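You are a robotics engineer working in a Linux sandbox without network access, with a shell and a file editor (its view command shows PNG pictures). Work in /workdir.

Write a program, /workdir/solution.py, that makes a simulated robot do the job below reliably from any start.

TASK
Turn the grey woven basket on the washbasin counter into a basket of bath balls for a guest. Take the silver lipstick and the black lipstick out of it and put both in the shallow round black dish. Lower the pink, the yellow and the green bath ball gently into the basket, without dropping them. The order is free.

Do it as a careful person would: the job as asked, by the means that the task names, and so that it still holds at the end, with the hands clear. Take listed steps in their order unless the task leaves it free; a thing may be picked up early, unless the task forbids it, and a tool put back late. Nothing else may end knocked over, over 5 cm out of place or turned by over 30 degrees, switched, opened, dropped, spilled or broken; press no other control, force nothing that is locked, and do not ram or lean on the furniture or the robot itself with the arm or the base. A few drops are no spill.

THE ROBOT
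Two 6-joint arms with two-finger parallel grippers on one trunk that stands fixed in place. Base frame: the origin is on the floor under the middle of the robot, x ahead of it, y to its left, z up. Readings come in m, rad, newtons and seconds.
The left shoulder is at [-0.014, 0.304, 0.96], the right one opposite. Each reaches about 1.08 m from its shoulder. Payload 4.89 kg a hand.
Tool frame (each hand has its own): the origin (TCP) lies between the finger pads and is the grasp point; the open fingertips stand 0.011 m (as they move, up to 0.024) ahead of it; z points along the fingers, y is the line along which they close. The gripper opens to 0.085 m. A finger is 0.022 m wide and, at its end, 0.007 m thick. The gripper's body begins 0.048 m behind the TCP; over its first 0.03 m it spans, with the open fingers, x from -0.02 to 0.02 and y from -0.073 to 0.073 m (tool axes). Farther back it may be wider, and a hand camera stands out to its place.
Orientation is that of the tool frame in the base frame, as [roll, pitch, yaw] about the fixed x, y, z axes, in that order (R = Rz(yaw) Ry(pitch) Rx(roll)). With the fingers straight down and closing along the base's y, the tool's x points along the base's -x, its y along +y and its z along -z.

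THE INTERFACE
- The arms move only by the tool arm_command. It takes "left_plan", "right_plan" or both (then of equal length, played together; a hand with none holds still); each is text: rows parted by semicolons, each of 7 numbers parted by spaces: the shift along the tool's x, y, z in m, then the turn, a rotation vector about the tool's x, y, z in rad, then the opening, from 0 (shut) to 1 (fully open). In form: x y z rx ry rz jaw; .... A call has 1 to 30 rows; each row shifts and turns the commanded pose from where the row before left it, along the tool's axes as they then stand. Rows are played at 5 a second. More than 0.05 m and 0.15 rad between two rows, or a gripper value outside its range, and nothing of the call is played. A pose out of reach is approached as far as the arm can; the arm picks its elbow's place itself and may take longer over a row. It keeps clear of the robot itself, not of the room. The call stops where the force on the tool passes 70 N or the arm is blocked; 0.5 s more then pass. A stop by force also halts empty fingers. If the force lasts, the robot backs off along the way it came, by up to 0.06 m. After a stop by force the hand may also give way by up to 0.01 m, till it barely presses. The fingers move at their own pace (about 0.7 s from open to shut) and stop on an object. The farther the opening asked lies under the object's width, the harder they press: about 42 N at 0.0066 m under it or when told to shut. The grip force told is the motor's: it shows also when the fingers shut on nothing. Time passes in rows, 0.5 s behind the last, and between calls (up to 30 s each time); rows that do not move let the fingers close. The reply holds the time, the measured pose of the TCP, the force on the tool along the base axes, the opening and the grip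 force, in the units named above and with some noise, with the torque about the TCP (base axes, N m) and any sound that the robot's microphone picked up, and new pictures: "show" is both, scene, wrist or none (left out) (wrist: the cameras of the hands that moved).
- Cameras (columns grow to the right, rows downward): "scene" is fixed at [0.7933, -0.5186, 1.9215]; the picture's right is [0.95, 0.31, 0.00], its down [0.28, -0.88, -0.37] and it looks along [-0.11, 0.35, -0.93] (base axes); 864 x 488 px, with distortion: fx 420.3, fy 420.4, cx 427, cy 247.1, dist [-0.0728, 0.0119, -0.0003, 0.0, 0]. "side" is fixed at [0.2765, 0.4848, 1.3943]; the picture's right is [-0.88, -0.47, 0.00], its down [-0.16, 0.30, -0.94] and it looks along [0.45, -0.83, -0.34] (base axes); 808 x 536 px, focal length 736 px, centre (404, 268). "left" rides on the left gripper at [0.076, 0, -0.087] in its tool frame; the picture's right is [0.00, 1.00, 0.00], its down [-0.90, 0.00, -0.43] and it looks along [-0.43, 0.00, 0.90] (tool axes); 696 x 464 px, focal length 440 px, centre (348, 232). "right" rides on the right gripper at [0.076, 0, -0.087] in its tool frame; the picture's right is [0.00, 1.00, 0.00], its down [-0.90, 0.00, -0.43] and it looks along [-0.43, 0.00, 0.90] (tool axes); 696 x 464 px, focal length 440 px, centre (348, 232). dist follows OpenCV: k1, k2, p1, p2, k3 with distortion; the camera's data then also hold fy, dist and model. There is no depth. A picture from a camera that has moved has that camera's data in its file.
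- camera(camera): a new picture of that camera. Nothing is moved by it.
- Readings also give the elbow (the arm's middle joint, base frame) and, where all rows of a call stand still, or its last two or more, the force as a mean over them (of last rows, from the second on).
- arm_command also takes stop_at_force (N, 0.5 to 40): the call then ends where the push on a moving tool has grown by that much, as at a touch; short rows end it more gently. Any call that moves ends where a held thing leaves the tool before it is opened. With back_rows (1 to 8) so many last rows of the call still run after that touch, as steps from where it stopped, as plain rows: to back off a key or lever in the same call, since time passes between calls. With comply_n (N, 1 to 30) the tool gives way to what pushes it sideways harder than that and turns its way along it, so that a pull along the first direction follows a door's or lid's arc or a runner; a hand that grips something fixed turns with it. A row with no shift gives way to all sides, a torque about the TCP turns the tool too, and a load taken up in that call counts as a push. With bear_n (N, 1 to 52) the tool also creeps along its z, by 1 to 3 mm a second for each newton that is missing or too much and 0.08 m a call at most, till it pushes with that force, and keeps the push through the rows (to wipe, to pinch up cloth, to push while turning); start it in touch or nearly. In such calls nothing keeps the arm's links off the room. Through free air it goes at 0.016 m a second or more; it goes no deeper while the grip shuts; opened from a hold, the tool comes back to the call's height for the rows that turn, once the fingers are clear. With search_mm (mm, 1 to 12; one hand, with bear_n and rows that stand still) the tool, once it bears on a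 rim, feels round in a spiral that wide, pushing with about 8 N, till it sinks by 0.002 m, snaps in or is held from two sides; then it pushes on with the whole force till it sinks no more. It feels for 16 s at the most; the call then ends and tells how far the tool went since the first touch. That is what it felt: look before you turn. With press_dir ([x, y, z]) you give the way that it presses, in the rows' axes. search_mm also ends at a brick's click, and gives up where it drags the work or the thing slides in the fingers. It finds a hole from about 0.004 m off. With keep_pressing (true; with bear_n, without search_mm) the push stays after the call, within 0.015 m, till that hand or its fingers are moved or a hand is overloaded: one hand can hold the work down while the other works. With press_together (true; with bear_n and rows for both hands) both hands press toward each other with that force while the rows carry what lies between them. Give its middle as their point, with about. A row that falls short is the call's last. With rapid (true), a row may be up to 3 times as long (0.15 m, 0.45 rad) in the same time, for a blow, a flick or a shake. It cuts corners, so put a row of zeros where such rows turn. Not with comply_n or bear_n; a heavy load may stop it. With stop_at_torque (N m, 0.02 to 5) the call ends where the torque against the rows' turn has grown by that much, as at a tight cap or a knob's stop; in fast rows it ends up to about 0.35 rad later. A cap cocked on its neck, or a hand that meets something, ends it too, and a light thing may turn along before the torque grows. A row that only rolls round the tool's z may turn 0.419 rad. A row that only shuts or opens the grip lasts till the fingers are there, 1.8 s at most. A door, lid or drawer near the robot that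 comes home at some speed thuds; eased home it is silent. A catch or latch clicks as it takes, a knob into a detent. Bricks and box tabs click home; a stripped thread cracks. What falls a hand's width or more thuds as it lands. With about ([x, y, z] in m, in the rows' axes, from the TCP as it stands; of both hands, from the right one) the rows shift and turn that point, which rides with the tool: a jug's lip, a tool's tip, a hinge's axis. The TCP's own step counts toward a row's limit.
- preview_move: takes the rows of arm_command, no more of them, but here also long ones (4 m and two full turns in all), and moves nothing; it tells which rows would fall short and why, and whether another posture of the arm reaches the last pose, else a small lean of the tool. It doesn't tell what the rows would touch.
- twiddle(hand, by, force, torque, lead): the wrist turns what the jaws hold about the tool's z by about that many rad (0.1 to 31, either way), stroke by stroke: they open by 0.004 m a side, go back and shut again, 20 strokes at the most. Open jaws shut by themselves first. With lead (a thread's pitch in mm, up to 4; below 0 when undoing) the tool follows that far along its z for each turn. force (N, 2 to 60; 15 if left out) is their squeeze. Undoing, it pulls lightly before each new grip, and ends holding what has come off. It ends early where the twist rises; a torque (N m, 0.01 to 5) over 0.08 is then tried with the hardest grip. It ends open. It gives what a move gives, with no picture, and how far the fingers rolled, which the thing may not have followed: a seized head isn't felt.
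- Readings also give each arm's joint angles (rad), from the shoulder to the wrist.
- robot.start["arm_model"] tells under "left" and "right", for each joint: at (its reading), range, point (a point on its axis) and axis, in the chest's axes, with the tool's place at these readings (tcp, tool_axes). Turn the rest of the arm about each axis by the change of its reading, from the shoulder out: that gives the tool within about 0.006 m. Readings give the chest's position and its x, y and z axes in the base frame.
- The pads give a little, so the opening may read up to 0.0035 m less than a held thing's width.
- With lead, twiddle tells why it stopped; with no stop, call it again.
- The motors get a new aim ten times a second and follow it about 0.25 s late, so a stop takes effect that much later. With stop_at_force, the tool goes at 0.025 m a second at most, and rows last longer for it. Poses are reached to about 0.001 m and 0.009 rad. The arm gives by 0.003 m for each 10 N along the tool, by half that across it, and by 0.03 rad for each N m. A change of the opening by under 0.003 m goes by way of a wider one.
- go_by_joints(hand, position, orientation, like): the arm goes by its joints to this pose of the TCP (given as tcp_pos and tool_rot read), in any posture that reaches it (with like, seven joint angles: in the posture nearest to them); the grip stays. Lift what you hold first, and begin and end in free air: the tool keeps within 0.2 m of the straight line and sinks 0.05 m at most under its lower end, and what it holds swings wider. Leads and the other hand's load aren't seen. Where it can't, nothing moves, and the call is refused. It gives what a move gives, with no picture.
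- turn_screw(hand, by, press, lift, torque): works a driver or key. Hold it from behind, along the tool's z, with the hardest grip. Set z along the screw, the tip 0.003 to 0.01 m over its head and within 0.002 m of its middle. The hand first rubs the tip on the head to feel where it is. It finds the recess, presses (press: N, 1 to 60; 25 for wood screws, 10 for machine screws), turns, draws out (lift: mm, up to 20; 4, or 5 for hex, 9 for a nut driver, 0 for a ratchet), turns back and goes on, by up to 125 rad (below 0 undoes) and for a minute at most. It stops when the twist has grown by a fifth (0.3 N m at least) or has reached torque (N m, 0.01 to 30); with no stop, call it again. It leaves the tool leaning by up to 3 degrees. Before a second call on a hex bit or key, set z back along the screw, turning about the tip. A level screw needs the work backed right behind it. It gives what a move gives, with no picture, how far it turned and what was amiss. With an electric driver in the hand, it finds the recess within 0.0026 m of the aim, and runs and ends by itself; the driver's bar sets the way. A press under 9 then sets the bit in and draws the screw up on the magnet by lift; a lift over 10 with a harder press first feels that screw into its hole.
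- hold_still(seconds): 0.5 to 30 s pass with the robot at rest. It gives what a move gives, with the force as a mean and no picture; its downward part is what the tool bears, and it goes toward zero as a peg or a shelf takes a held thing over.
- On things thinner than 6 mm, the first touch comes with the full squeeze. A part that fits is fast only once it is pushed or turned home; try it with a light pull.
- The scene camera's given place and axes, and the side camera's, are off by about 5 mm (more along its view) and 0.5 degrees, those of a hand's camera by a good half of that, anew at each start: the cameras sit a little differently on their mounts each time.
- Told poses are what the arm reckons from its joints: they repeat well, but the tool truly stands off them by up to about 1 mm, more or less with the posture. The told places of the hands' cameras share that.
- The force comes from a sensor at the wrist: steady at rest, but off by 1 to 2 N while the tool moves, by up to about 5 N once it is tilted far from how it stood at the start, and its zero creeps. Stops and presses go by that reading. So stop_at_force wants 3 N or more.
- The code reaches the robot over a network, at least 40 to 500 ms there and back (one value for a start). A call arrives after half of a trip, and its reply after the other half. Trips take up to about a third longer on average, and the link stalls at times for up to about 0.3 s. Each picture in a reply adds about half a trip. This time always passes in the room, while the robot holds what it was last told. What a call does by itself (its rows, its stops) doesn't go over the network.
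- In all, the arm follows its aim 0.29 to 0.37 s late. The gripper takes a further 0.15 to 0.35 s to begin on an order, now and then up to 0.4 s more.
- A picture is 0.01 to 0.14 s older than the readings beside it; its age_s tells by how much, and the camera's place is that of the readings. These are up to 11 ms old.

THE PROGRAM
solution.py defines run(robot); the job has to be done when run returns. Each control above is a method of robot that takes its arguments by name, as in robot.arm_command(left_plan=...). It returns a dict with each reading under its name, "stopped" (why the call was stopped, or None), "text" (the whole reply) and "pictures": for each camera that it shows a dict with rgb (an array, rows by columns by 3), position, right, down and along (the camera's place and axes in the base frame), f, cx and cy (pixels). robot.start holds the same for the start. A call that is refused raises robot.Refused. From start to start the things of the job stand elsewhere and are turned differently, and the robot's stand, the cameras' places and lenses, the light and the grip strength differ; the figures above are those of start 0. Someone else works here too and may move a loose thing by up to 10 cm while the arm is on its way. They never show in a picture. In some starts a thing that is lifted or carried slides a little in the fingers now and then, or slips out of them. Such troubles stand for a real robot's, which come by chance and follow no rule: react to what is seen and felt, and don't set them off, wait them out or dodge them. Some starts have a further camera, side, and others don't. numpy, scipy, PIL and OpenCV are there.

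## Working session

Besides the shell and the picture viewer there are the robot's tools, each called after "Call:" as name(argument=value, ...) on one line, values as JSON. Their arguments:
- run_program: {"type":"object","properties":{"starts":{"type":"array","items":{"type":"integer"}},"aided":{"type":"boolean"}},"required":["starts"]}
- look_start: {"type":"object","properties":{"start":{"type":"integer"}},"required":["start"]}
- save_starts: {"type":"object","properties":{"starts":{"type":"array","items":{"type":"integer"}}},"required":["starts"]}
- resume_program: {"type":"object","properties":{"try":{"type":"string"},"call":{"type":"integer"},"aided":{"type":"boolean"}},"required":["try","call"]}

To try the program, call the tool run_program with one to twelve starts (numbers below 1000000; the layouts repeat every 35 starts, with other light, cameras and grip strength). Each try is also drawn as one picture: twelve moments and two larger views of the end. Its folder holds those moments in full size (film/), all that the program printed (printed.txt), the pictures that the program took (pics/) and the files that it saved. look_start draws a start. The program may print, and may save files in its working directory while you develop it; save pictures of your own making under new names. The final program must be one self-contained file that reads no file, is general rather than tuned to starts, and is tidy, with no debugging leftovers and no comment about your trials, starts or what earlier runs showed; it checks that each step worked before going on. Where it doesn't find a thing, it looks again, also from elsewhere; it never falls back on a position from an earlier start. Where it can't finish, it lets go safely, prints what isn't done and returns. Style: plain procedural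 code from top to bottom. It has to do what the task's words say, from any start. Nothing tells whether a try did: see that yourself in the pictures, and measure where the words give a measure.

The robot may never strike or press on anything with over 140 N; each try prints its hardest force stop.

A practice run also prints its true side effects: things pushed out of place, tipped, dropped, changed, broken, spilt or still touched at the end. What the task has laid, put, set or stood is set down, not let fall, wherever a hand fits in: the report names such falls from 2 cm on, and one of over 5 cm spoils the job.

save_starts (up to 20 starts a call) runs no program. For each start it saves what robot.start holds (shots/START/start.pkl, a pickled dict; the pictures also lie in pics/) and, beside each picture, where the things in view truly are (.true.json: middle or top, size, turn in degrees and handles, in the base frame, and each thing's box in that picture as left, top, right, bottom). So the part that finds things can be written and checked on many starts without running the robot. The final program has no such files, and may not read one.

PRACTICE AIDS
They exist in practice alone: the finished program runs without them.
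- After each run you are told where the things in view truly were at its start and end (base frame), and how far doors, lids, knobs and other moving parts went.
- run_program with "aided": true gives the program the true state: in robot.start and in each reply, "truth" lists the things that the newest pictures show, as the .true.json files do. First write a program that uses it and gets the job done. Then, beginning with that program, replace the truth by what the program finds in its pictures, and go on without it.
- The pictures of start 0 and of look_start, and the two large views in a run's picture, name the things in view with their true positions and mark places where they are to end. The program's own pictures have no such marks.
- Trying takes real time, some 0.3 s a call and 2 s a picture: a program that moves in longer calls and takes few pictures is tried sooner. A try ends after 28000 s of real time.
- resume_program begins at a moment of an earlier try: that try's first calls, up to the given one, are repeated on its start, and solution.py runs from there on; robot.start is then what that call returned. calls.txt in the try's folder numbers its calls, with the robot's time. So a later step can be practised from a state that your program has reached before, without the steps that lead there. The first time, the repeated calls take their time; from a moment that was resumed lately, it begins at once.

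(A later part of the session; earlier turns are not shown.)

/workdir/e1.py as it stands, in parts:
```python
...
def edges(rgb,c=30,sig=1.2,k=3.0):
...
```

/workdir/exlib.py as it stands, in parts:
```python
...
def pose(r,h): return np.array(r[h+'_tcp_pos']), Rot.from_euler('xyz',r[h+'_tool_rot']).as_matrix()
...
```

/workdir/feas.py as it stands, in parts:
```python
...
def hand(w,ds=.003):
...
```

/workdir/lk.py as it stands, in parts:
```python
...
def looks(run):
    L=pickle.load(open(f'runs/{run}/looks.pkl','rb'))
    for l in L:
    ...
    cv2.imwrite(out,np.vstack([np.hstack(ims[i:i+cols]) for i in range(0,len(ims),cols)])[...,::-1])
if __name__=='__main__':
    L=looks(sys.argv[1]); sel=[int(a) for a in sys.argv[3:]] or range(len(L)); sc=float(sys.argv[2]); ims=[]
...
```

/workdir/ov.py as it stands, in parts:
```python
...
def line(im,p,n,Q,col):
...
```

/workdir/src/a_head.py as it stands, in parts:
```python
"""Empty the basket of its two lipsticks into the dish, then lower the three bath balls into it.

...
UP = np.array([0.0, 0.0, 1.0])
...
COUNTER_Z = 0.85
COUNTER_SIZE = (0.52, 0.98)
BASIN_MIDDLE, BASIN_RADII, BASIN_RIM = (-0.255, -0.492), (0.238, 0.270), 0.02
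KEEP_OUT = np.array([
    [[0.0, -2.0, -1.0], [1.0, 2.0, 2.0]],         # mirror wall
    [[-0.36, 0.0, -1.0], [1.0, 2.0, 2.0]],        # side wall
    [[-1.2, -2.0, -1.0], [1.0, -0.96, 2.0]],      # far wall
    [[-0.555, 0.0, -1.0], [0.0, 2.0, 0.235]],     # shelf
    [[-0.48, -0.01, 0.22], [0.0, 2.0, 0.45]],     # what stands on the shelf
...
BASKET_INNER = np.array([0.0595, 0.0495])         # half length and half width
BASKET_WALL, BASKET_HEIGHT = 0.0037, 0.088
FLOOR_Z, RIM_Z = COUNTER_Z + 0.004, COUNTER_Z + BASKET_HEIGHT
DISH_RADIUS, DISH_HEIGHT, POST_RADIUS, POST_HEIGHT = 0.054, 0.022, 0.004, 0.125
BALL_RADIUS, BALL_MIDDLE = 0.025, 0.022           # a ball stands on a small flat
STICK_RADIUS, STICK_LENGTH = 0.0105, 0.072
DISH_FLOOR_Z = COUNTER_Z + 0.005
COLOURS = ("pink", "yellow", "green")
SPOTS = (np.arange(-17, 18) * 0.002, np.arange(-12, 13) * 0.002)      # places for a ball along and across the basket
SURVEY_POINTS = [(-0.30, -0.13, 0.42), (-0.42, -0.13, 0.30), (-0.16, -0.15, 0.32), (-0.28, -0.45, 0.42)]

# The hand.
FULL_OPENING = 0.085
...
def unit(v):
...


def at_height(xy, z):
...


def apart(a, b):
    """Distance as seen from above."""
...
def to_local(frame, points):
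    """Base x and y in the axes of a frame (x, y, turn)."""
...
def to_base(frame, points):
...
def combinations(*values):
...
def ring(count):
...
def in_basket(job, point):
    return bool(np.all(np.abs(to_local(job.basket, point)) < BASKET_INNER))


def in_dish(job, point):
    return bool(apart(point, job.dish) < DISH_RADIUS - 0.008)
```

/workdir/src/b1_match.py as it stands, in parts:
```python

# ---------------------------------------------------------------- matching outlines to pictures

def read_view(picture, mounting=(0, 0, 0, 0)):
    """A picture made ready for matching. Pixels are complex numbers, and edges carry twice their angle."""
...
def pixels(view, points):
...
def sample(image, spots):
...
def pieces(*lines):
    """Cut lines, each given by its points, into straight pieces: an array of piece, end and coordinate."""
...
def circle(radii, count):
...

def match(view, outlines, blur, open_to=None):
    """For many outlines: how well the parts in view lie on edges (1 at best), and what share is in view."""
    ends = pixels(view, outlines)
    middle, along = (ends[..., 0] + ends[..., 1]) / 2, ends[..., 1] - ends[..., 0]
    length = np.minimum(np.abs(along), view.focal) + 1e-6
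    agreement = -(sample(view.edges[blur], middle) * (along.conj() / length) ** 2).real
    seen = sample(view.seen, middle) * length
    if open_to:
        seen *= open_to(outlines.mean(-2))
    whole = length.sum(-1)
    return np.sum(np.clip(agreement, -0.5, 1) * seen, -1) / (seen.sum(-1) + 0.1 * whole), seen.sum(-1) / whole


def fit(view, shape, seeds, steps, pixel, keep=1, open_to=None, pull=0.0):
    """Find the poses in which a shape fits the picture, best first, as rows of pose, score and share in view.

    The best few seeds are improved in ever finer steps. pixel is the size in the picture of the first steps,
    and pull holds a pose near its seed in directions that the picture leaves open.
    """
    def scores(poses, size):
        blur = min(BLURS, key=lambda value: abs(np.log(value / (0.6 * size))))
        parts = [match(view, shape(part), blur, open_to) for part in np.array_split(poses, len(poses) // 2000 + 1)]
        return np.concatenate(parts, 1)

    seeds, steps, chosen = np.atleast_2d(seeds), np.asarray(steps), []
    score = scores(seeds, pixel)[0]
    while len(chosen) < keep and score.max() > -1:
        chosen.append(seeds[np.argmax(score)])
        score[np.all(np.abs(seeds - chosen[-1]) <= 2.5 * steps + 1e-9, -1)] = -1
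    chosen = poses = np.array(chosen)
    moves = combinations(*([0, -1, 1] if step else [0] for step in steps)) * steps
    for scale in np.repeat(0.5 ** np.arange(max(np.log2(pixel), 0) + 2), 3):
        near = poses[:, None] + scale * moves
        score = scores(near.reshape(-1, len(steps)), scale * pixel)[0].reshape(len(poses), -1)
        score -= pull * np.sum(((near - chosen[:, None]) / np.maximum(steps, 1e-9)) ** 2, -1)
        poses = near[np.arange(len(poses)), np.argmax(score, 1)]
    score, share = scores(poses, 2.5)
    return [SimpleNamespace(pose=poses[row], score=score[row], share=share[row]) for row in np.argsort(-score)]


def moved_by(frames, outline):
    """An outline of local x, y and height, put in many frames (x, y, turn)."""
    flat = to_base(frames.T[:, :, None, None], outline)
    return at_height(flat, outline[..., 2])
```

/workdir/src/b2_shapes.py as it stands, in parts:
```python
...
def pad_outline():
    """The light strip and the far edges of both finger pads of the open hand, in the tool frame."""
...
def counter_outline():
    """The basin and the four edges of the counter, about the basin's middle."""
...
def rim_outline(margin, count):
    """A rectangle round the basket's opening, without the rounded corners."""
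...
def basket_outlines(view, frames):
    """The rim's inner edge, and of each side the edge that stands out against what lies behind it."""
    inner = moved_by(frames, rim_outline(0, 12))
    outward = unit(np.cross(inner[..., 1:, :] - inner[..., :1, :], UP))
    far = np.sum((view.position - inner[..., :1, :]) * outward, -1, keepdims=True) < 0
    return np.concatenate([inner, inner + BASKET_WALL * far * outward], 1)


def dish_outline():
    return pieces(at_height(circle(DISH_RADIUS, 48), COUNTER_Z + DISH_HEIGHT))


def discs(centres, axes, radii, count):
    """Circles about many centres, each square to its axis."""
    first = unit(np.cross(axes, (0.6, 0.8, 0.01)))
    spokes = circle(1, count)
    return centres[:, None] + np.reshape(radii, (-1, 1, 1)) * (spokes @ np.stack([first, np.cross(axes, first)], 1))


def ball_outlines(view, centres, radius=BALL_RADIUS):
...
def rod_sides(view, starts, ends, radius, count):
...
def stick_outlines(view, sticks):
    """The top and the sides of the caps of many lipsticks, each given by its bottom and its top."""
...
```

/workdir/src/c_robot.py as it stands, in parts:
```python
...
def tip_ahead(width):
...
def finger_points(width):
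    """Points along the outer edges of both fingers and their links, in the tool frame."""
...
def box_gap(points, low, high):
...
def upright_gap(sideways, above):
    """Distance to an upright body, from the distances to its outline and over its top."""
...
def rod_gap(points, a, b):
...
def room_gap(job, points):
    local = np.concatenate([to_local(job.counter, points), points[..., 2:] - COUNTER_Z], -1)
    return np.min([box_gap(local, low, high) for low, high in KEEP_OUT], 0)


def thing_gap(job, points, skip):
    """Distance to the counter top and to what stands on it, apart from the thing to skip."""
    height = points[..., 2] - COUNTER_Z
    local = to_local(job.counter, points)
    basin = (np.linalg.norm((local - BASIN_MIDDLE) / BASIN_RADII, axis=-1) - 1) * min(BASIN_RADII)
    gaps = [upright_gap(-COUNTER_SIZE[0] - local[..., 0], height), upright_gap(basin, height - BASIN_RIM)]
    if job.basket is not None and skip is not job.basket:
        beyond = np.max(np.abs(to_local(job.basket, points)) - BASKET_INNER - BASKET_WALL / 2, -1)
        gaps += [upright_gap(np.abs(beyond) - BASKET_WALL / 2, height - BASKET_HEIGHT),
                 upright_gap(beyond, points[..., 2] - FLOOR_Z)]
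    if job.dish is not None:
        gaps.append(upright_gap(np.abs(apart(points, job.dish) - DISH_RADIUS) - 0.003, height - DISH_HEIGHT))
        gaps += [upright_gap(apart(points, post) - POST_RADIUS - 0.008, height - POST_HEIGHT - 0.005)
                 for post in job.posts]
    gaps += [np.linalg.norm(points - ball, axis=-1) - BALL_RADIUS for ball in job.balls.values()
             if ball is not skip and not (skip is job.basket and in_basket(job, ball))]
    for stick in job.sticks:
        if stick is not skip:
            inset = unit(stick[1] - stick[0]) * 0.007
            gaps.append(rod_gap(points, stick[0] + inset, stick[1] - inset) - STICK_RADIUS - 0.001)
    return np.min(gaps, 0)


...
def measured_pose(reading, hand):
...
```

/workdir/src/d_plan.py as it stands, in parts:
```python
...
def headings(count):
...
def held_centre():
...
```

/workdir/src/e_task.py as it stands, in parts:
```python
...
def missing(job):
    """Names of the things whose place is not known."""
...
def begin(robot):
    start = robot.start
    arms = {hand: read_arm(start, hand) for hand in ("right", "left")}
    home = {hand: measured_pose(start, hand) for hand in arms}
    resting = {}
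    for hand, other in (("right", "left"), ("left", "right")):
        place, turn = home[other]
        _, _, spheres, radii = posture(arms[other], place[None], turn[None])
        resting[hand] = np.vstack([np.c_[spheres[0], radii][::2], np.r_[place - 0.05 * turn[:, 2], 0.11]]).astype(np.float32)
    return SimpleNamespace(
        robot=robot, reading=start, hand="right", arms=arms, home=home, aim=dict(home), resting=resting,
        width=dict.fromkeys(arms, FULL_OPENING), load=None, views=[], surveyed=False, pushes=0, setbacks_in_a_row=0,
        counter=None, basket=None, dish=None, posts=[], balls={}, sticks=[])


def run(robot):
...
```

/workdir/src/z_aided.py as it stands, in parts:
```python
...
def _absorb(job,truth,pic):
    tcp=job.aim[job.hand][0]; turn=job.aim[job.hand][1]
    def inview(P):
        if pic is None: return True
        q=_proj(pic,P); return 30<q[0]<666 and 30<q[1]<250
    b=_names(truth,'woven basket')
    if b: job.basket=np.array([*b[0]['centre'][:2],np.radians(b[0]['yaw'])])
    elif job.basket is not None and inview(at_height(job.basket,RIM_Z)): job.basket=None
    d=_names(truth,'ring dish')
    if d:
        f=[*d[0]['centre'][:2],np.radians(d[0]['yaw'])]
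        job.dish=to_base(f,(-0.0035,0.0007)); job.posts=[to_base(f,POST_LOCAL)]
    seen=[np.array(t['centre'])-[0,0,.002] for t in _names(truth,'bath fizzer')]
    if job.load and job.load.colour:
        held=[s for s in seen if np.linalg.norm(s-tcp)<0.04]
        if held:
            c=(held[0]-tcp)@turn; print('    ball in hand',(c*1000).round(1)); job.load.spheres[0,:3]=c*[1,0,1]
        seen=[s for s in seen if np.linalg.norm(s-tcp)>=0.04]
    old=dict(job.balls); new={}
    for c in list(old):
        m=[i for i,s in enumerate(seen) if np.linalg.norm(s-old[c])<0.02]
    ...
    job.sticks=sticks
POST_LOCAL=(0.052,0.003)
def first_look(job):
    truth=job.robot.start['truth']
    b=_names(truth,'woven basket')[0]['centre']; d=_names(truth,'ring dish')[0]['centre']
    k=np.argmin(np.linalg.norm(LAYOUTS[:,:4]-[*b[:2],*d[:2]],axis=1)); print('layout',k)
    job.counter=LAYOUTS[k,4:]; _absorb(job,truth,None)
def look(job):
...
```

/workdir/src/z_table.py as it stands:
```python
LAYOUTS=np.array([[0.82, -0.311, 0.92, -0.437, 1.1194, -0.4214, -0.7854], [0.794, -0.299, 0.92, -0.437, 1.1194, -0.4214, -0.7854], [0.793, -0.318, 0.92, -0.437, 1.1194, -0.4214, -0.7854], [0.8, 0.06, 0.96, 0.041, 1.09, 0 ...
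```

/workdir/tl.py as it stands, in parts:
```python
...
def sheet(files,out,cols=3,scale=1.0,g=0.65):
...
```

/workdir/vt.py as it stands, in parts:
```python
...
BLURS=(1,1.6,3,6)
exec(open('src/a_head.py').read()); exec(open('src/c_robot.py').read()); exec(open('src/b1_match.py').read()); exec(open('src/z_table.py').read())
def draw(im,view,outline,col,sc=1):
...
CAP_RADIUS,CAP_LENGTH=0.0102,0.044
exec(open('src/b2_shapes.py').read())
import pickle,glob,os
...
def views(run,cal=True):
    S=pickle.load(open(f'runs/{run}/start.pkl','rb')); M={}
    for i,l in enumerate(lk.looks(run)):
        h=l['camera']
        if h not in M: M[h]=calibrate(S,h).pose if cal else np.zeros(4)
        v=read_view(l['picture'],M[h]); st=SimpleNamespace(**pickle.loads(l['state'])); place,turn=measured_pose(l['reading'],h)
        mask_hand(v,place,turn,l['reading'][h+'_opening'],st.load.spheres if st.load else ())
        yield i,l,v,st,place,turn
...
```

View /workdir/v/p.png

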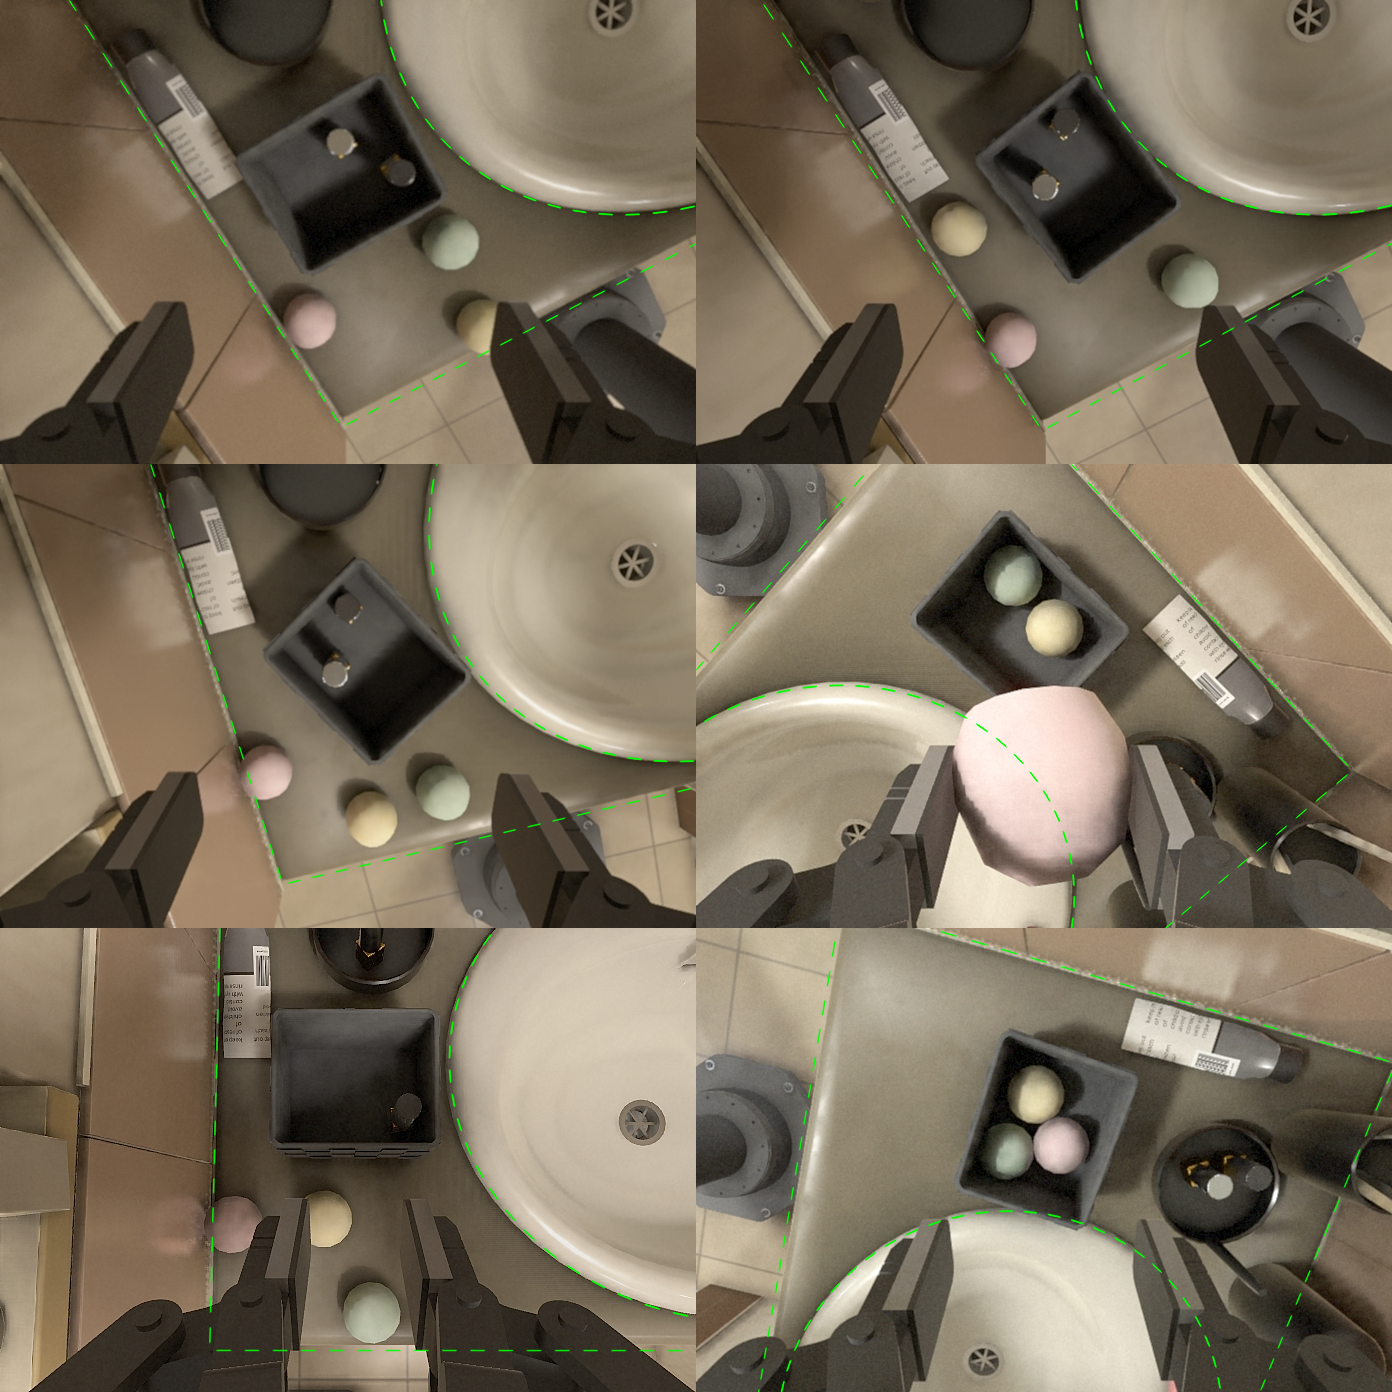

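```bash
cd /workdir; cat > src/b3_see.py <<'EOF'


# ---------------------------------------------------------------- finding things

def pixel_size(view, z):
    """The width that a pixel covers at height z, about the middle of the picture."""
    return (view.position[2] - z) / max(-view.axes[2, 2], 0.5) / view.focal


def ground_spots(job, view, z, spacing):
    """The places at height z over the free part of the counter that every so many pixels show."""
    rows, columns = np.nonzero(view.seen[::spacing, ::spacing])
    spots = (spacing * (columns + 1j * rows) - view.centre) / view.focal
    rays = unit(np.c_[spots.real, spots.imag, np.ones(len(spots))] @ view.axes.T)
    rays = rays[rays[:, 2] < -0.6]
    places = view.position + rays * (z - view.position[2]) / rays[:, 2:]
    on_counter = np.all(to_local(job.counter, places) > np.negative(COUNTER_SIZE), -1) & (basin_gap(job, places) > 0)
    return places[on_counter & (room_gap(job, places) > 0)]


def past_basket(job, view, points):
    """Whether the camera sees points past the walls of the basket."""
    if job.basket is None:
        return np.ones(points.shape[:-1], bool)
    to_rim = np.maximum(RIM_Z - points[..., 2:], 0) / (view.position[2] - points[..., 2:]) * (view.position - points)
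    inside = [in_basket(job, points + share * to_rim) for share in (0, 0.5, 1)]
    return (inside[0] == inside[1]) & (inside[0] == inside[2])


def colours_at(view, points):
    """The colours at those points that are in view, as logarithms and against the colour of the counter."""
    spots = pixels(view, points)
    return sample(view.colour, spots)[(sample(view.seen, spots) > 0) & view.open_to(points)] - view.white


def share_of(tests):
    return np.sum(tests) / (len(tests) + 1)


def steep(view, point):
    """Whether a point is seen from well above, and near enough, to say that nothing is there."""
    sight = view.position - point
    return sight[2] > 0.72 * np.linalg.norm(sight) and sight[2] < 0.5


def hide(view, points):
    spots = pixels(view, points).ravel()
    hull = cv2.convexHull(np.c_[spots.real, spots.imag].astype(np.int32))
    cv2.fillConvexPoly(view.seen, hull, 0)
    cv2.polylines(view.seen, [hull], True, 0, 9)


def camera_mounting(reading, hand):
    """How far a hand's camera is shifted and rolled from its told place, from where it sees the open fingers."""
    place, turn = measured_pose(reading, hand)
    view = read_view(reading["pictures"][hand])
    outline = (place + pad_outline() @ turn.T - view.position) @ view.axes
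    view.position, view.axes = np.zeros(3), np.eye(3)
    shifts = np.arange(-8, 9) * 0.0012
    pads = fit(view, lambda poses: moved_by(poses, outline) + poses[:, 3, None, None, None] * UP,
               combinations(shifts, shifts, [0], shifts), [0.0012, 0.0012, 0.01, 0.0012], 4, keep=6)[0]
    return pads.pose if pads.score > 0.5 else np.zeros(4)


def find_counter(view):
    """The counter's frame from a picture of the room, or None: first the basin within reach, then the edges."""
    outline, pixel = counter_outline(), 0.012 * view.focal / (view.position[2] - COUNTER_Z)
    seeds = combinations(np.arange(0, 1.2, 0.012), np.arange(-1.2, 1.2, 0.012), headings(12)[:6])
    basins = fit(view, lambda poses: moved_by(poses, outline[:64:2]), seeds[apart(seeds, (0, 0)) < 1.15],
                 [0.012, 0.012, 0.3], pixel, keep=8)
    seeds = [(*basin.pose[:2], np.arctan2(basin.pose[1], basin.pose[0]) + turn)
             for basin in basins for turn in np.radians(np.arange(-90, 90, 2))]
    best = fit(view, lambda poses: moved_by(poses, outline), seeds, [0.008, 0.008, 0.02], 0.7 * pixel, keep=10)[0]
    if best.score > 0.45 and best.share > 0.2:
        return np.r_[to_base(best.pose, np.negative(BASIN_MIDDLE)), best.pose[2]]
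    return None


def see_counter(job, view):
    """Correct the counter's frame, which the fixed cameras give only roughly."""
    outline, shifts = counter_outline(), np.arange(-8, 9) * 0.005
    seeds = np.r_[to_base(job.counter, BASIN_MIDDLE), job.counter[2]] + combinations(shifts, shifts, 1.5 * shifts)
    best = fit(view, lambda poses: moved_by(poses, outline), seeds, [0.004, 0.004, 0.008],
               0.005 / pixel_size(view, COUNTER_Z), keep=8)[0]
    if best.score > 0.42 and best.share > 0.15:
        job.counter, job.doubt = np.r_[to_base(best.pose, np.negative(BASIN_MIDDLE)), best.pose[2]], 0.0


def basket_near(view, frame):
    """The best fit of the basket near a frame. It is sound if it is dark inside and no side in view lacks an edge."""
    shifts = np.arange(-2, 3) * 0.003
    best = fit(view, lambda poses: basket_outlines(view, poses), frame + combinations(shifts, shifts, [0]),
               [0.001, 0.001, 0.015], 0.001 / pixel_size(view, RIM_Z), keep=9, pull=0.001, anchor=frame)[0]
    scores, shares = match(view, basket_outlines(view, best.pose[None]).reshape(2, 4, -1, 2, 3), 3)
    inside = colours_at(view, moved_by(best.pose[None], rim_outline(-0.004, 8))[0, :, 0])
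    best.sound = best.score > 0.33 and np.all(scores.max(0)[shares.min(0) > 0.5] > 0.35) and share_of(inside[:, 0] < 0) > 0.55
    return best


def see_basket(job, view):
    if job.basket is not None:
        best = basket_near(view, job.basket)
        if best.sound and best.share > 0.55:
            job.basket = best.pose
        if best.sound or best.share < 0.5 or not steep(view, at_height(job.basket, RIM_Z)):
            return
    job.basket, size, outline = None, 5 * pixel_size(view, RIM_Z), rim_outline(BASKET_WALL / 2, 5)
    seeds = np.array([(x, y, turn) for x, y, _ in ground_spots(job, view, RIM_Z, 10) for turn in headings(60)[:30]])
    rough = fit(view, lambda poses: moved_by(poses, outline), seeds, [size, size, 0.05], 8, keep=6, least_share=0.75)
    found = [best for best in (basket_near(view, each.pose) for each in rough) if best.sound and best.share > 0.8]
    if found:
        job.basket = max(found, key=lambda best: best.score).pose


def see_dish(job, view):
    def dark(best):
        inside = colours_at(view, at_height(best.pose[:2] + (DISH_RADIUS - 0.009) * ring(32), rim))
        return share_of(inside[:, 1] < -0.5) > 0.5

    def shape(poses):
        return pieces(at_height(poses[:, None, :2] + circle(DISH_RADIUS, 48), rim))

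    rim = COUNTER_Z + DISH_HEIGHT
    size = pixel_size(view, rim)
    if job.dish is not None:
        best = fit(view, shape, job.dish, [0.002, 0.002], 0.002 / size, past=True)[0]
        if best.score > 0.48 and best.share > 0.5 and dark(best):
            job.dish = best.pose
        elif best.share > 0.5 and steep(view, at_height(job.dish, rim)) and (best.score < 0.36 or not dark(best)):
            job.dish = None
    if job.dish is None:
        job.post_votes = np.zeros((2, len(POST_PLACES)))
        found = fit(view, shape, ground_spots(job, view, rim, 5)[:, :2], [5 * size] * 2, 5, keep=4, past=True, least_share=0.5)
        job.dish = next((best.pose for best in found if best.score > 0.52 and best.share > 0.5 and dark(best)), None)
    if job.dish is not None:
        see_post(job, view)


def see_post(job, view):
    """Add up, for each place round the dish's rim, how much it looks like the foot of a dark upright post."""
    feet, tops = (at_height(job.dish + POST_PLACES, COUNTER_Z + height) for height in (DISH_HEIGHT + 0.005, POST_HEIGHT - 0.005))
    score, share = match(view, pieces(*rod_sides(view, feet, tops, POST_RADIUS, 12)), 3, past=True)
    light = np.array([share_of(colours_at(view, line)[:, 1] > -0.2) for line in np.linspace(feet, tops, 12, axis=1)])
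    weight = share * np.minimum(np.abs(pixels(view, tops) - pixels(view, feet)), 120)
    job.post_votes += weight * (score - light), weight
    belief = (job.post_votes[0] + 20) / (job.post_votes[1] + 40)
    job.posts = list(job.dish + POST_PLACES[belief > belief.max() - 0.1])


def ball_coloured(colours, name):
    """Which colours could belong to this ball. Shade makes them darker and warmer."""
    tint = -np.diff(colours, axis=-1) - BALL_TINTS[name]
    return (np.hypot(tint @ (0.88, -0.47) / 0.055, (tint @ (0.47, 0.88) - 0.05) / 0.15) < 1) & (colours[..., 1] > -0.9)


def see_balls(job, view):
    def likeness(best, name):
        face = np.vstack([ball_outlines(view, best.pose[None], share * BALL_RADIUS)[0, :, 0] for share in (0.3, 0.55, 0.8)])
        inside, outside = colours_at(view, face), colours_at(view, ball_outlines(view, best.pose[None], 1.2 * BALL_RADIUS)[0, :, 0])
        lighter = len(inside) > 30 and share_of(outside[:, 1] < np.percentile(inside[:, 1], 70) - 0.2) > 0.4
        return best.score * min(share_of(ball_coloured(inside, name)) / 0.5, 1) * lighter * (best.share > 0.45)

    level = COUNTER_Z + BALL_MIDDLE
    spots, size = ground_spots(job, view, level + 0.003, 5), 5 * pixel_size(view, level)
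    colours = sample(view.colour, pixels(view, spots)) - view.white
    for name in COLOURS:
        if job.load and job.load.colour == name:
            continue
        seeds, before = spots[ball_coloured(colours, name)], job.balls.get(name)
        sights = unit(view.position - seeds)
        seeds = np.vstack([seeds + height * sights for height in (0, 0.012, 0.03)])
        found = fit(view, lambda poses: ball_outlines(view, poses), seeds, [size, size, 0.003], 5, keep=4, past=True, least_share=0.4)
        best = max(found, key=lambda each: likeness(each, name), default=None)
        in_place = best and before is not None and apart(best.pose, before) < 0.012
        if best and likeness(best, name) > (0.4 if in_place else 0.5) and abs(best.pose[2] - level - 0.025) < 0.045:
            rest = level + (FLOOR_Z - COUNTER_Z) * in_basket(job, best.pose)
            sight = (best.pose - view.position) / (best.pose - view.position)[2]
            raised = in_basket(job, best.pose) and best.pose[2] > rest + 0.008
            job.balls[name] = best.pose if raised else best.pose + (rest - best.pose[2]) * sight
        elif before is not None and steep(view, before):
            face = ball_outlines(view, before[None], 0.6 * BALL_RADIUS)[0, :, 0]
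            if len(colours_at(view, face)) > 26 and share_of(ball_coloured(colours_at(view, face), name)) < 0.3:
                del job.balls[name]


def golden(view, stick):
    """The share of a lipstick's base that shows gold."""
    axis = unit(stick[1] - stick[0])
    base = discs(stick[0] + np.linspace(0.003, 0.028, 12)[:, None] * axis, np.tile(axis, (12, 1)), STICK_RADIUS, 24)
    return share_of(colours_at(view, base.reshape(-1, 3)) @ (1, 0, -1) > 0.5)


def see_sticks(job, view):
    def upright(tops):
        return tops[:, None] - np.array([STICK_LENGTH * UP, 0 * UP])

    size, kept = pixel_size(view, STICK_TOP_Z), []
    for stick in job.sticks:
        best = fit(view, lambda poses: stick_outlines(view, stick + poses[:, None]), np.zeros(3), [0.002, 0.002, 0], 0.002 / size, past=True)[0]
        if best.score > 0.52 and best.share > 0.6:
            kept.append(stick + best.pose)
        elif best.score > 0.38 or best.share < 0.8 or not steep(view, stick[1]):
            kept.append(stick)
    job.sticks = kept
    if "lipstick" in missing(job):
        found = fit(view, lambda poses: stick_outlines(view, upright(poses)), ground_spots(job, view, STICK_TOP_Z, 4),
                    [4 * size, 4 * size, 0], 4, keep=8, past=True, least_share=0.6)
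        for best in found:
            best.stick = upright(best.pose[None])[0]
            best.score += 0.2 * min(golden(view, best.stick) / 0.05, 1)
        for best in sorted(found, key=lambda each: -each.score):
            clear = all(rod_gap(best.stick.mean(0), *stick) > 0.016 for stick in job.sticks)
            if best.score > 0.74 and best.share > 0.6 and clear and "lipstick" in missing(job):
                job.sticks.append(best.stick)


def see_load(job, view, place, turn):
    """Find how a held ball lies between the fingers, and hide what is held from the other searches."""
    load = job.load
    if load.colour:
        shifts = np.arange(-8, 9) * 0.002
        best = fit(view, lambda poses: ball_outlines(view, place + poses @ turn.T), held_centre() + combinations(shifts, [0], shifts),
                   [0.001, 0, 0.001], 5, keep=4, pull=0.0005, anchor=load.spheres[0, :3])[0]
        if best.score > 0.35:
            load.spheres[0, :3] = best.pose
    hide(view, ball_outlines(view, place + load.spheres[:, :3] @ turn.T, load.spheres[0, 3] + 0.003))


def look(job):
    """Take a picture with the working hand, and bring what is known of the things up to date."""
    view = read_view(job.robot.camera(camera=job.hand)["pictures"][job.hand], job.mountings[job.hand])
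    place, turn = measured_pose(job.reading, job.hand)
    width = job.reading[job.hand + "_opening"]
    finger = finger_points(round(width, 3))
    pad = combinations([-0.011, 0.011], [width / 2], [tip_ahead(width), -0.035])
    for side in (1, -1):
        hide(view, place + np.vstack([finger[finger[:, 1] > 0], pad]) * (1, side, 1) @ turn.T)
    if job.load:
        see_load(job, view, place, turn)
    if job.doubt:
        see_counter(job, view)
    view.open_to = lambda points: past_basket(job, view, points)
    ground = ground_spots(job, view, COUNTER_Z, 8)
    colours = sample(view.colour, pixels(view, ground[view.open_to(ground)]))
    if len(colours) > 150:
        job.whites[job.hand].append(np.percentile(colours, 60, axis=0))
    whites = np.array(job.whites[job.hand] or [np.percentile(view.colour, 60, axis=(0, 1))])
    view.white = np.median(whites - whites[:, 1:2], 0) + whites[-1, 1]
    for see in (see_basket, see_dish, see_balls, see_sticks):
        see(job, view)


def first_look(job):
    """Calibrate the hand cameras and find the counter, with any camera that shows it."""
    job.mountings = {hand: camera_mounting(job.robot.start, hand) for hand in job.arms}
    for camera in 2 * [name for name in ("scene", "side", "right", "left") if name in job.robot.start["pictures"]]:
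        job.counter = find_counter(read_view(job.robot.camera(camera=camera)["pictures"][camera]))
        if job.counter is not None:
            return
EOF
python3 - <<'EOF'
s=open('src/b1_match.py').read()
s=s.replace("def match(view, outlines, blur, open_to=None):","def match(view, outlines, blur, past=False):")
s=s.replace("""    if open_to:
        seen *= open_to(outlines.mean(-2))""","""    if past:
        seen *= view.open_to(outlines.mean(-2))""")
a=s.index('def fit('); b=s.index('def moved_by')
s=s[:a]+'''def fit(view, shape, seeds, steps, pixel, keep=1, past=False, least_share=0.0, pull=0.0, anchor=0.0):
    """Find the poses in which a shape fits the picture, best first, each with its score and its share in view.

    The best few seeds are improved in ever finer steps; pixel is the size of the first steps in the picture.
    With past, what the basket hides does not count. pull draws a pose toward the anchor.
    """
    def scores(poses, size):
        blur = min(BLURS, key=lambda value: abs(np.log(value / (0.6 * size))))
        parts = [match(view, shape(part), blur, past) for part in np.array_split(poses, len(poses) // 2000 + 1)]
        score, share = np.concatenate(parts, 1)
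        away = np.sum(((poses - anchor) / np.maximum(steps, 1e-6)) ** 2, -1)
        return score - np.maximum(least_share - share, 0) - pull * away, score, share

    if not len(seeds):
        return []
    seeds, steps, poses = np.atleast_2d(seeds), np.asarray(steps), []
    merit = scores(seeds, pixel)[0]
    while len(poses) < keep and np.isfinite(merit.max()):
        poses.append(seeds[np.argmax(merit)])
        merit[np.all(np.abs(seeds - poses[-1]) <= 2.5 * steps + 1e-9, -1)] = -np.inf
    poses, moves = np.array(poses), combinations(*([0, -1, 1] if step else [0] for step in steps)) * steps
    for scale in np.repeat(0.5 ** np.arange(max(np.log2(pixel), 0) + 2), 3):
        near = poses[:, None] + scale * moves
        merit = scores(near.reshape(-1, len(steps)), scale * pixel)[0].reshape(len(poses), -1)
        poses = near[np.arange(len(poses)), np.argmax(merit, 1)]
    merit, score, share = scores(poses, 2.5)
    return [SimpleNamespace(pose=poses[row], score=score[row], share=share[row]) for row in np.argsort(-merit)]


'''+s[b:]
open('src/b1_match.py','w').write(s)
s=open('src/b2_shapes.py').read()
a=s.index('def dish_outline'); b=s.index('def discs')
open('src/b2_shapes.py','w').write(s[:a]+s[b:])
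s=open('src/a_head.py').read()
s=s.replace("COUNTER_SIZE = (0.52, 0.98)","COUNTER_SIZE = (0.516, 0.98)").replace("(-0.255, -0.492), (0.238","(-0.256, -0.489), (0.238")
s=s.replace("0.054, 0.022, 0.004, 0.125","0.0545, 0.022, 0.0045, 0.125\nPOST_PLACES = DISH_RADIUS * np.c_[np.cos(np.radians(range(0, 360, 3))), np.sin(np.radians(range(0, 360, 3)))]")
s=s.replace("STICK_RADIUS, STICK_LENGTH = 0.0105, 0.072","STICK_RADIUS, STICK_LENGTH, CAP_RADIUS, CAP_LENGTH = 0.0105, 0.072, 0.0102, 0.044\nSTICK_TOP_Z = FLOOR_Z + STICK_LENGTH")
s=s.replace('COLOURS = ("pink", "yellow", "green")','BALL_TINTS = {"pink": (0.07, -0.17), "yellow": (-0.02, 0.08), "green": (-0.17, -0.045)}      # log R/G and G/B\nCOLOURS = tuple(BALL_TINTS)')
s=s.replace("# The hand.","BLURS = (1, 1.6, 3, 6)                            # edges are matched at these tolerances, in pixels\n\n# The hand.")
s=s.replace("return bool(np.all(np.abs(to_local(job.basket, point)) < BASKET_INNER))","return job.basket is not None and np.all(np.abs(to_local(job.basket, point)) < BASKET_INNER + BASKET_WALL / 2, -1)")
s=s.replace("return bool(apart(point, job.dish) < DISH_RADIUS - 0.008)","return job.dish is not None and apart(point, job.dish) < DISH_RADIUS - 0.008")
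s=s.replace("SURVEY_POINTS = [(-0.30, -0.13, 0.42), (-0.42, -0.13, 0.30), (-0.16, -0.15, 0.32), (-0.28, -0.45, 0.42)]","SURVEY_POINTS = [(-0.29, -0.14, 0.44), (-0.42, -0.13, 0.3), (-0.16, -0.15, 0.32), (-0.4, -0.35, 0.4), (-0.3, -0.8, 0.4)]")
open('src/a_head.py','w').write(s)
s=open('src/c_robot.py').read()
s=s.replace('''    return np.min([box_gap(local, low, high) for low, high in KEEP_OUT], 0)
''','''    return np.min([box_gap(local, low, high) for low, high in KEEP_OUT], 0) - job.doubt


def basin_gap(job, points):
    return (np.linalg.norm((to_local(job.counter, points) - BASIN_MIDDLE) / BASIN_RADII, axis=-1) - 1) * min(BASIN_RADII)
''')
s=s.replace('''    local = to_local(job.counter, points)
    basin = (np.linalg.norm((local - BASIN_MIDDLE) / BASIN_RADII, axis=-1) - 1) * min(BASIN_RADII)
    gaps = [upright_gap(-COUNTER_SIZE[0] - local[..., 0], height), upright_gap(basin, height - BASIN_RIM)]
''','''    gaps = [upright_gap(-COUNTER_SIZE[0] - to_local(job.counter, points)[..., 0], height),
            upright_gap(basin_gap(job, points), height - BASIN_RIM)]
''')
s=s.replace("POST_RADIUS - 0.008, height","POST_RADIUS - 0.004, height")
open('src/c_robot.py','w').write(s)
s=open('src/e_task.py').read()
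s=s.replace("counter=None, basket=None,","counter=None, doubt=0.025, mountings={}, whites={hand: [] for hand in arms}, post_votes=None, basket=None,")
open('src/e_task.py','w').write(s)
EOF
cat > build.sh <<'EOF'
#!/bin/bash
# build.sh final | log | aided
cd /workdir/src
case "$1" in
 aided) cat a_head.py c_robot.py d_plan.py e_task.py z_table.py z_aided.py z_log.py;;
 log) cat a_head.py b1_match.py b2_shapes.py b3_see.py c_robot.py d_plan.py e_task.py z_log.py;;
 *) cat a_head.py b1_match.py b2_shapes.py b3_see.py c_robot.py d_plan.py e_task.py;;
esac > ../${2:-solution.py}
EOF
sed -i 's/job.counter=LAYOUTS\[k,4:\]; _absorb/job.counter=LAYOUTS[k,4:]; job.doubt=0; _absorb/; s/POST_LOCAL=(0.052,0.003)/POST_LOCAL=(0.052,0.014)/; s/(-0.0035,0.0007)/(-0.0007,0.0018)/' src/z_aided.py
cat > replay.py <<'EOF'
"""replay.py RUN.. : feed logged pictures through the vision code and compare with truth"""
import sys, pickle, time, glob, os, lk, tl
exec(''.join(open(f'src/{f}.py').read() for f in 'a_head b1_match b2_shapes b3_see c_robot d_plan e_task z_table'.split()))
np.set_printoptions(precision=1,suppress=True,linewidth=190)
def draw(im,view,outline,col):
    for a,b in pixels(view,outline).reshape(-1,2):
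        if abs(a)<3000 and abs(b)<3000:
            m=(a+b)/2; a=m+(a-m)*.5; b=m+(b-m)*.5
            cv2.line(im,(int(a.real*16),int(a.imag*16)),(int(b.real*16),int(b.imag*16)),col,1,cv2.LINE_AA,4)
def overlay(job,l):
    v=read_view(l['picture'],job.mountings[l['camera']]); im=tl.gam(l['picture']['rgb'],.6).copy()
    draw(im,v,moved_by(np.r_[to_base(job.counter,BASIN_MIDDLE),job.counter[2]][None],counter_outline()),(0,255,255))
    if job.basket is not None: draw(im,v,moved_by(job.basket[None],rim_outline(0,10)),(255,0,0))
    if job.dish is not None:
        draw(im,v,pieces(at_height(job.dish+circle(DISH_RADIUS,48),.872)),(255,0,0))
        for p in job.posts: draw(im,v,pieces(at_height(np.tile(p,(12,1)),np.linspace(.872,.975,12))),(255,0,255))
    for c,b in job.balls.items(): draw(im,v,ball_outlines(v,b[None]),dict(pink=(255,0,0),yellow=(0,0,255),green=(0,160,0))[c])
    for s in job.sticks: draw(im,v,stick_outlines(v,s[None]),(0,255,0))
    if job.load:
        place,turn=measured_pose(l['reading'],l['camera']); draw(im,v,ball_outlines(v,place+job.load.spheres[:,:3]@turn.T,job.load.spheres[0,3]),(0,0,255))
    return im
def replay(run,show=(),quiet=False):
    S=pickle.load(open(f'runs/{run}/start.pkl','rb')); n=int(run.split('start')[1]); now={}
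    robot=SimpleNamespace(start=S,camera=lambda camera:dict(pictures={camera:now.get('p') or S['pictures'][camera]}))
    job=begin(robot); first_look(job); ims=[]; prev=None; E=[]; known={}
    for i,l in enumerate(lk.looks(run)):
        if l['camera'] not in('left','right'): continue
        st=SimpleNamespace(**pickle.loads(l['state'])); job.hand=l['camera']; job.reading=l['reading']; now['p']=l['picture']; place,turn=measured_pose(job.reading,job.hand)
        T=l['truth'] or []
        if st.load and not prev:
            src=st.load.source
            if st.load.colour:
                c=min(job.balls,key=lambda c:apart(job.balls[c],src)); del job.balls[c]; st.load.colour=c
            else: job.sticks=[s for s in job.sticks if apart(s.mean(0),src.mean(0))>.01]
        if st.load and prev: st.load.colour=prev.colour
        if prev and not st.load:
            if prev.colour:
                new=[b for b in st.balls.values() if in_basket(job,b) and all(apart(b,o)>.02 for o in job.balls.values())]
                if new: job.balls[prev.colour]=new[-1]
            elif st.sticks: job.sticks.append(st.sticks[-1])
        job.load=prev=st.load; t=time.time(); look(job); msg=[]; t=time.time()-t
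        if i==0 or job.doubt: tr=LAYOUTS[n%35,4:]; msg.append('counter %s %.1f doubt %g'%(to_local(tr,to_base(job.counter,(-.3,-.05)))*1e3-(-300,-50),((job.counter[2]-tr[2])*57.3+180)%360-180,job.doubt))
        for t_ in tl.get(T,'woven basket'):
            if job.basket is not None:
                e=apart(job.basket,t_['centre'])*1e3; a=(np.degrees(job.basket[2])-t_['yaw']+90)%180-90; E.append(('basket',e))
                if e>3.5 or abs(a)>2: msg.append('basket off %.1f %.1f'%(e,a))
        for t_ in tl.get(T,'ring dish'):
            f=[*t_['centre'][:2],np.radians(t_['yaw'])]
            if job.dish is not None:
                e=apart(job.dish,to_base(f,(-.0007,.0018)))*1e3; d=apart(np.array(job.posts),to_base(f,(.052,.014)))*1e3; E.append(('dish',e))
                if e>5 or d.min()>6 or d.max()>15: msg.append('dish off %.1f posts %d %.0f..%.0f'%(e,len(d),d.min(),d.max()))
        tb=[np.array(t_['centre']) for t_ in tl.get(T,'bath fizzer')]
        for b in tb:
            if job.load and job.load.colour and np.linalg.norm(b-place)<.04:
                e=(job.load.spheres[0,:3]-(b-[0,0,.002]-place)@turn)*1e3; E.append(('held',np.linalg.norm(e[[0,2]])))
                if abs(e[[0,2]]).max()>3: msg.append('held off %s'%e)
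                continue
            e=min([apart(b,o) for o in job.balls.values()]+[9])*1e3; E.append(('ball',e))
            if e>4: msg.append('ball off %.1f %s'%(e,'in' if in_basket(job,b) else ''))
        for t_ in tl.get(T,'lipstick'):
            b=np.array(t_['centre'])
            if job.load and np.linalg.norm(b-place)<.07 and b[2]>.9: continue
            e=min([apart(b,o.T@[.535,.465]) for o in job.sticks]+[9])*1e3; E.append(('stick',e))
            if e>3.5: msg.append('stick off %.1f'%e)
        if missing(job): msg.append('MISSING %s'%missing(job))
        if msg and not quiet: print(run,i,'h%.2f %.1fs'%(l['picture']['position'][2],t),'; '.join(msg),flush=True)
        if i in show: ims.append(overlay(job,l)); cv2.putText(ims[-1],'%s %d'%(run,i),(4,16),0,.5,(255,255,0),1)
        if show and i>=max(show): break
    return E,ims
if __name__=='__main__':
    E=[];ims=[]
    for a in sys.argv[1:]:
        run,*show=a.split(':'); e,im=replay(os.path.basename(run),[int(s) for s in show],bool(show)); E+=e; ims+=im
    if ims: lk.sheet(ims,'v/p.png',2)
    else:
        for k in ('basket','dish','ball','held','stick'): print(k,np.percentile([e for kk,e in E if kk==k] or [0],[50,90,98,100]))
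EOF
export OMP_NUM_THREADS=1; (python3 replay.py runs/009* runs/010_start7 > /tmp/g0.txt 2>&1 &  python3 replay.py runs/010_start[123]* ; wait; cat /tmp/g0.txt) 2>&1 | cut -c1-170
```

```text
010_start10 0 h1.27 1.3s counter [5.  1.6] -0.8 doubt 0
010_start10 1 h1.03 0.8s dish off 0.4 posts 24 66..104; MISSING ['basket']
010_start10 2 h1.07 0.7s dish off 1.2 posts 15 67..93; MISSING ['basket']
010_start10 3 h0.99 0.8s dish off 2.4 posts 2 4..95; MISSING ['basket']
010_start10 4 h1.03 0.8s MISSING ['basket']
010_start10 5 h1.07 0.8s ball off 5.9 ; ball off 5.0 ; MISSING ['basket']
010_start10 7 h1.07 0.3s ball off 5.3 ; ball off 4.6 
010_start10 18 h1.09 0.3s ball off 4.1 ; held off [ 4.1 -0.6 -5.1]
010_start10 19 h1.14 0.3s ball off 4.1 
010_start10 28 h1.09 0.3s held off [5.6 1.  0.1]
010_start10 29 h1.27 0.2s held off [ 8.3  1.1 -8. ]
010_start10 30 h1.09 0.3s held off [ 6.3  0.7 -5.7]
010_start10 31 h1.14 0.3s ball off 4.0 in
010_start10 32 h1.26 0.3s ball off 5.2 in
010_start12 0 h1.27 1.2s counter [ 4.  -0.8] 0.2 doubt 0; stick off 53.0; MISSING ['dish', 'lipstick']
010_start12 1 h1.04 0.5s MISSING ['dish']
010_start12 9 h1.07 0.4s ball off 4.8 
010_start12 10 h1.09 0.3s held off [ 4.7  0.3 -6. ]
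010_start12 14 h1.07 0.3s ball off 5.9 in
010_start12 17 h1.09 0.2s held off [ 4.  -0.5 -4.3]
010_start12 20 h1.09 0.2s held off [4.8 0.2 0.1]
010_start13 0 h1.27 1.2s counter [0.1 0.8] -0.1 doubt 0; dish off 4.3 posts 20 4..80
010_start13 1 h1.07 0.3s basket off 4.3 -0.6; dish off 4.3 posts 16 4..80
010_start13 2 h1.12 0.3s basket off 4.3 -0.6; dish off 4.2 posts 9 4..73; ball off 6.4 
010_start13 3 h1.04 0.2s basket off 4.3 -0.6; dish off 5.2 posts 9 2..75; ball off 6.4 
010_start13 4 h1.07 0.2s basket off 4.3 -0.6; dish off 4.8 posts 9 3..75; ball off 6.4 
010_start13 5 h1.07 0.3s basket off 4.3 -0.6
010_start13 6 h1.26 0.2s ball off 75.2 
010_start13 14 h1.09 0.3s held off [ 3.8 -0.2 -6.4]
010_start13 16 h1.07 0.3s basket off 4.0 -0.7
010_start13 19 h1.13 0.3s basket off 4.2 -0.9
010_start13 20 h1.07 0.3s basket off 4.2 -0.9; ball off 148.6 in; MISSING ['yellow bath ball']
010_start13 21 h1.09 0.2s held off [ 4.3  1.3 -5.3]; ball off 148.6 in; MISSING ['yellow bath ball']
010_start21 0 h1.27 1.3s counter [ 1.2 -0.8] -0.0 doubt 0; dish off 2.2 posts 48 2..110; ball off 140.9 ; MISSING ['green bath ball']
010_start21 1 h1.04 0.3s ball off 140.9 ; MISSING ['green bath ball']
010_start21 2 h1.09 0.2s ball off 140.9 ; MISSING ['green bath ball']
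010_start21 3 h1.01 0.3s ball off 140.9 ; MISSING ['green bath ball']
010_start21 4 h1.04 0.2s ball off 140.9 ; MISSING ['green bath ball']
010_start21 5 h1.03 0.2s ball off 140.9 ; MISSING ['green bath ball']
010_start21 6 h1.07 0.2s ball off 140.9 ; MISSING ['green bath ball']
010_start21 7 h1.00 0.3s ball off 140.9 ; MISSING ['green bath ball']
010_start21 8 h1.03 0.2s ball off 140.9 ; MISSING ['green bath ball']
010_start21 10 h1.09 0.3s held off [ 3.8  0.5 -5.5]
010_start21 17 h1.09 0.3s held off [3.5 0.1 6.6]
010_start21 20 h1.09 0.3s held off [ 5.1  0.3 -0.2]
010_start23 0 h1.27 1.2s counter [0.8 0.9] 0.1 doubt 0; dish off 1.7 posts 17 53..108
010_start23 1 h1.07 0.3s dish off 1.7 posts 17 53..108
010_start23 3 h1.04 0.2s dish off 4.8 posts 3 4..113
010_start23 4 h1.07 0.3s dish off 4.3 posts 6 4..113
010_start23 5 h1.07 0.3s dish off 4.3 posts 4 4..37
010_start23 10 h1.09 0.3s held off [ 4.1  1.  -6.7]
010_start23 18 h1.09 0.3s held off [ 6.6  0.8 -3.4]; stick off 4.2
010_start3 0 h1.26 1.3s counter [ 0.1 -2.1] -0.2 doubt 0; dish off 3.9 posts 11 3..105
010_start3 1 h1.02 0.3s dish off 3.9 posts 5 98..104
010_start3 9 h1.05 0.3s ball off 6.4 
010_start3 10 h1.08 0.3s ball off 6.4 
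010_start3 11 h1.10 0.2s ball off 6.4 
010_start3 12 h1.14 0.2s ball off 6.4 
010_start3 13 h1.07 0.2s ball off 6.4 
010_start3 14 h1.10 0.2s ball off 6.4 
010_start3 16 h1.09 0.2s held off [ 3.8  1.  -5.9]
010_start3 19 h1.13 0.3s basket off 4.7 0.4
010_start3 20 h1.07 0.3s basket off 6.5 0.7; ball off 4.5 
010_start3 25 h1.06 0.3s ball off 6.5 in
010_start3 26 h1.12 0.3s ball off 18.3 in
010_start3 27 h1.07 0.3s ball off 18.3 in
010_start3 28 h1.09 0.3s held off [ 4.6 -0.4 -6.9]
010_start31 0 h1.26 1.2s counter [-2.1  1.9] 0.1 doubt 0; basket off 3.7 -1.0; dish off 5.7 posts 16 5..107; ball off 4.1 ; ball off 4.1 ; stick off 54.3; MISSING ['lipst
010_start31 1 h1.02 0.3s basket off 3.7 -1.0; dish off 5.7 posts 4 22..31; ball off 4.1 ; ball off 4.1 
010_start31 2 h1.06 0.2s basket off 3.7 -1.0; dish off 1.5 posts 7 1..103; ball off 4.1 ; ball off 4.1 
010_start31 3 h0.98 0.2s basket off 3.7 -1.0; dish off 1.5 posts 4 1..103; ball off 4.1 ; ball off 4.1 
010_start31 4 h1.02 0.2s basket off 3.7 -1.0; ball off 4.1 ; ball off 4.1 
010_start31 5 h1.07 0.3s basket off 3.7 -1.0; ball off 4.1 ; ball off 4.1 
010_start31 6 h1.12 0.2s ball off 4.1 ; ball off 4.1 
010_start31 7 h1.04 0.9s ball off 4.1 ; ball off 4.1 ; ball off 4.6 ; MISSING ['basket']
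010_start31 8 h1.07 0.7s ball off 4.1 ; ball off 4.1 ; MISSING ['basket']
010_start31 9 h1.10 0.8s MISSING ['basket']
010_start31 10 h1.14 0.5s MISSING ['basket']
010_start31 11 h1.07 0.6s MISSING ['basket']
010_start31 12 h1.10 0.6s MISSING ['basket']
010_start31 13 h1.07 0.8s MISSING ['basket']
010_start31 14 h1.27 0.7s ball off 4.2 ; ball off 5.2 
010_start31 15 h1.08 0.3s ball off 4.2 
010_start31 16 h1.10 0.3s ball off 4.2 ; held off [ 3.5  0.4 -3.2]
010_start31 19 h1.13 0.3s stick off 6.0
010_start31 20 h1.07 0.3s stick off 6.0
010_start31 21 h1.09 0.2s stick off 7.3
010_start31 22 h1.13 0.3s stick off 7.3
010_start31 23 h1.08 0.3s stick off 7.3
010_start31 24 h1.13 0.3s basket off 3.6 -0.9; ball off 4.8 ; stick off 7.3
010_start31 25 h1.01 0.2s basket off 3.6 -0.9; stick off 7.3
010_start31 26 h1.09 0.2s held off [ 7.4  0.5 -9.3]; stick off 7.3
010_start31 27 h1.13 0.3s stick off 7.3
010_start31 28 h1.26 0.2s stick off 7.3
basket [1.4 3.4 4.3 6.5]
dish [2.1 3.9 4.8 5.7]
ball [  1.7   4.1  87.  148.6]
held [ 6.8  8.5 11.7 11.9]
stick [ 1.1  2.9  7.3 54.3]
009_start0 0 h1.27 1.3s counter [ 3.9 -3.2] 0.1 doubt 0; stick off 54.8; MISSING ['dish', 'lipstick']
009_start0 1 h1.09 0.4s dish off 4.0 posts 28 3..80
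009_start0 7 h1.10 0.3s ball off 5.6 ; ball off 92.3 
Traceback (most recent call last):
  File "/workdir/replay.py", line 73, in <module>
    run,*show=a.split(':'); e,im=replay(os.path.basename(run),[int(s) for s in show],bool(show)); E+=e; ims+=im
                                 ~~~~~~^^^^^^^^^^^^^^^^^^^^^^^^^^^^^^^^^^^^^^^^^^^^^^^^^^^^^^^^^
  File "/workdir/replay.py", line 31, in replay
    src=st.load.source
        ^^^^^^^^^^^^^^
AttributeError: 'types.SimpleNamespace' object has no attribute 'source'
```

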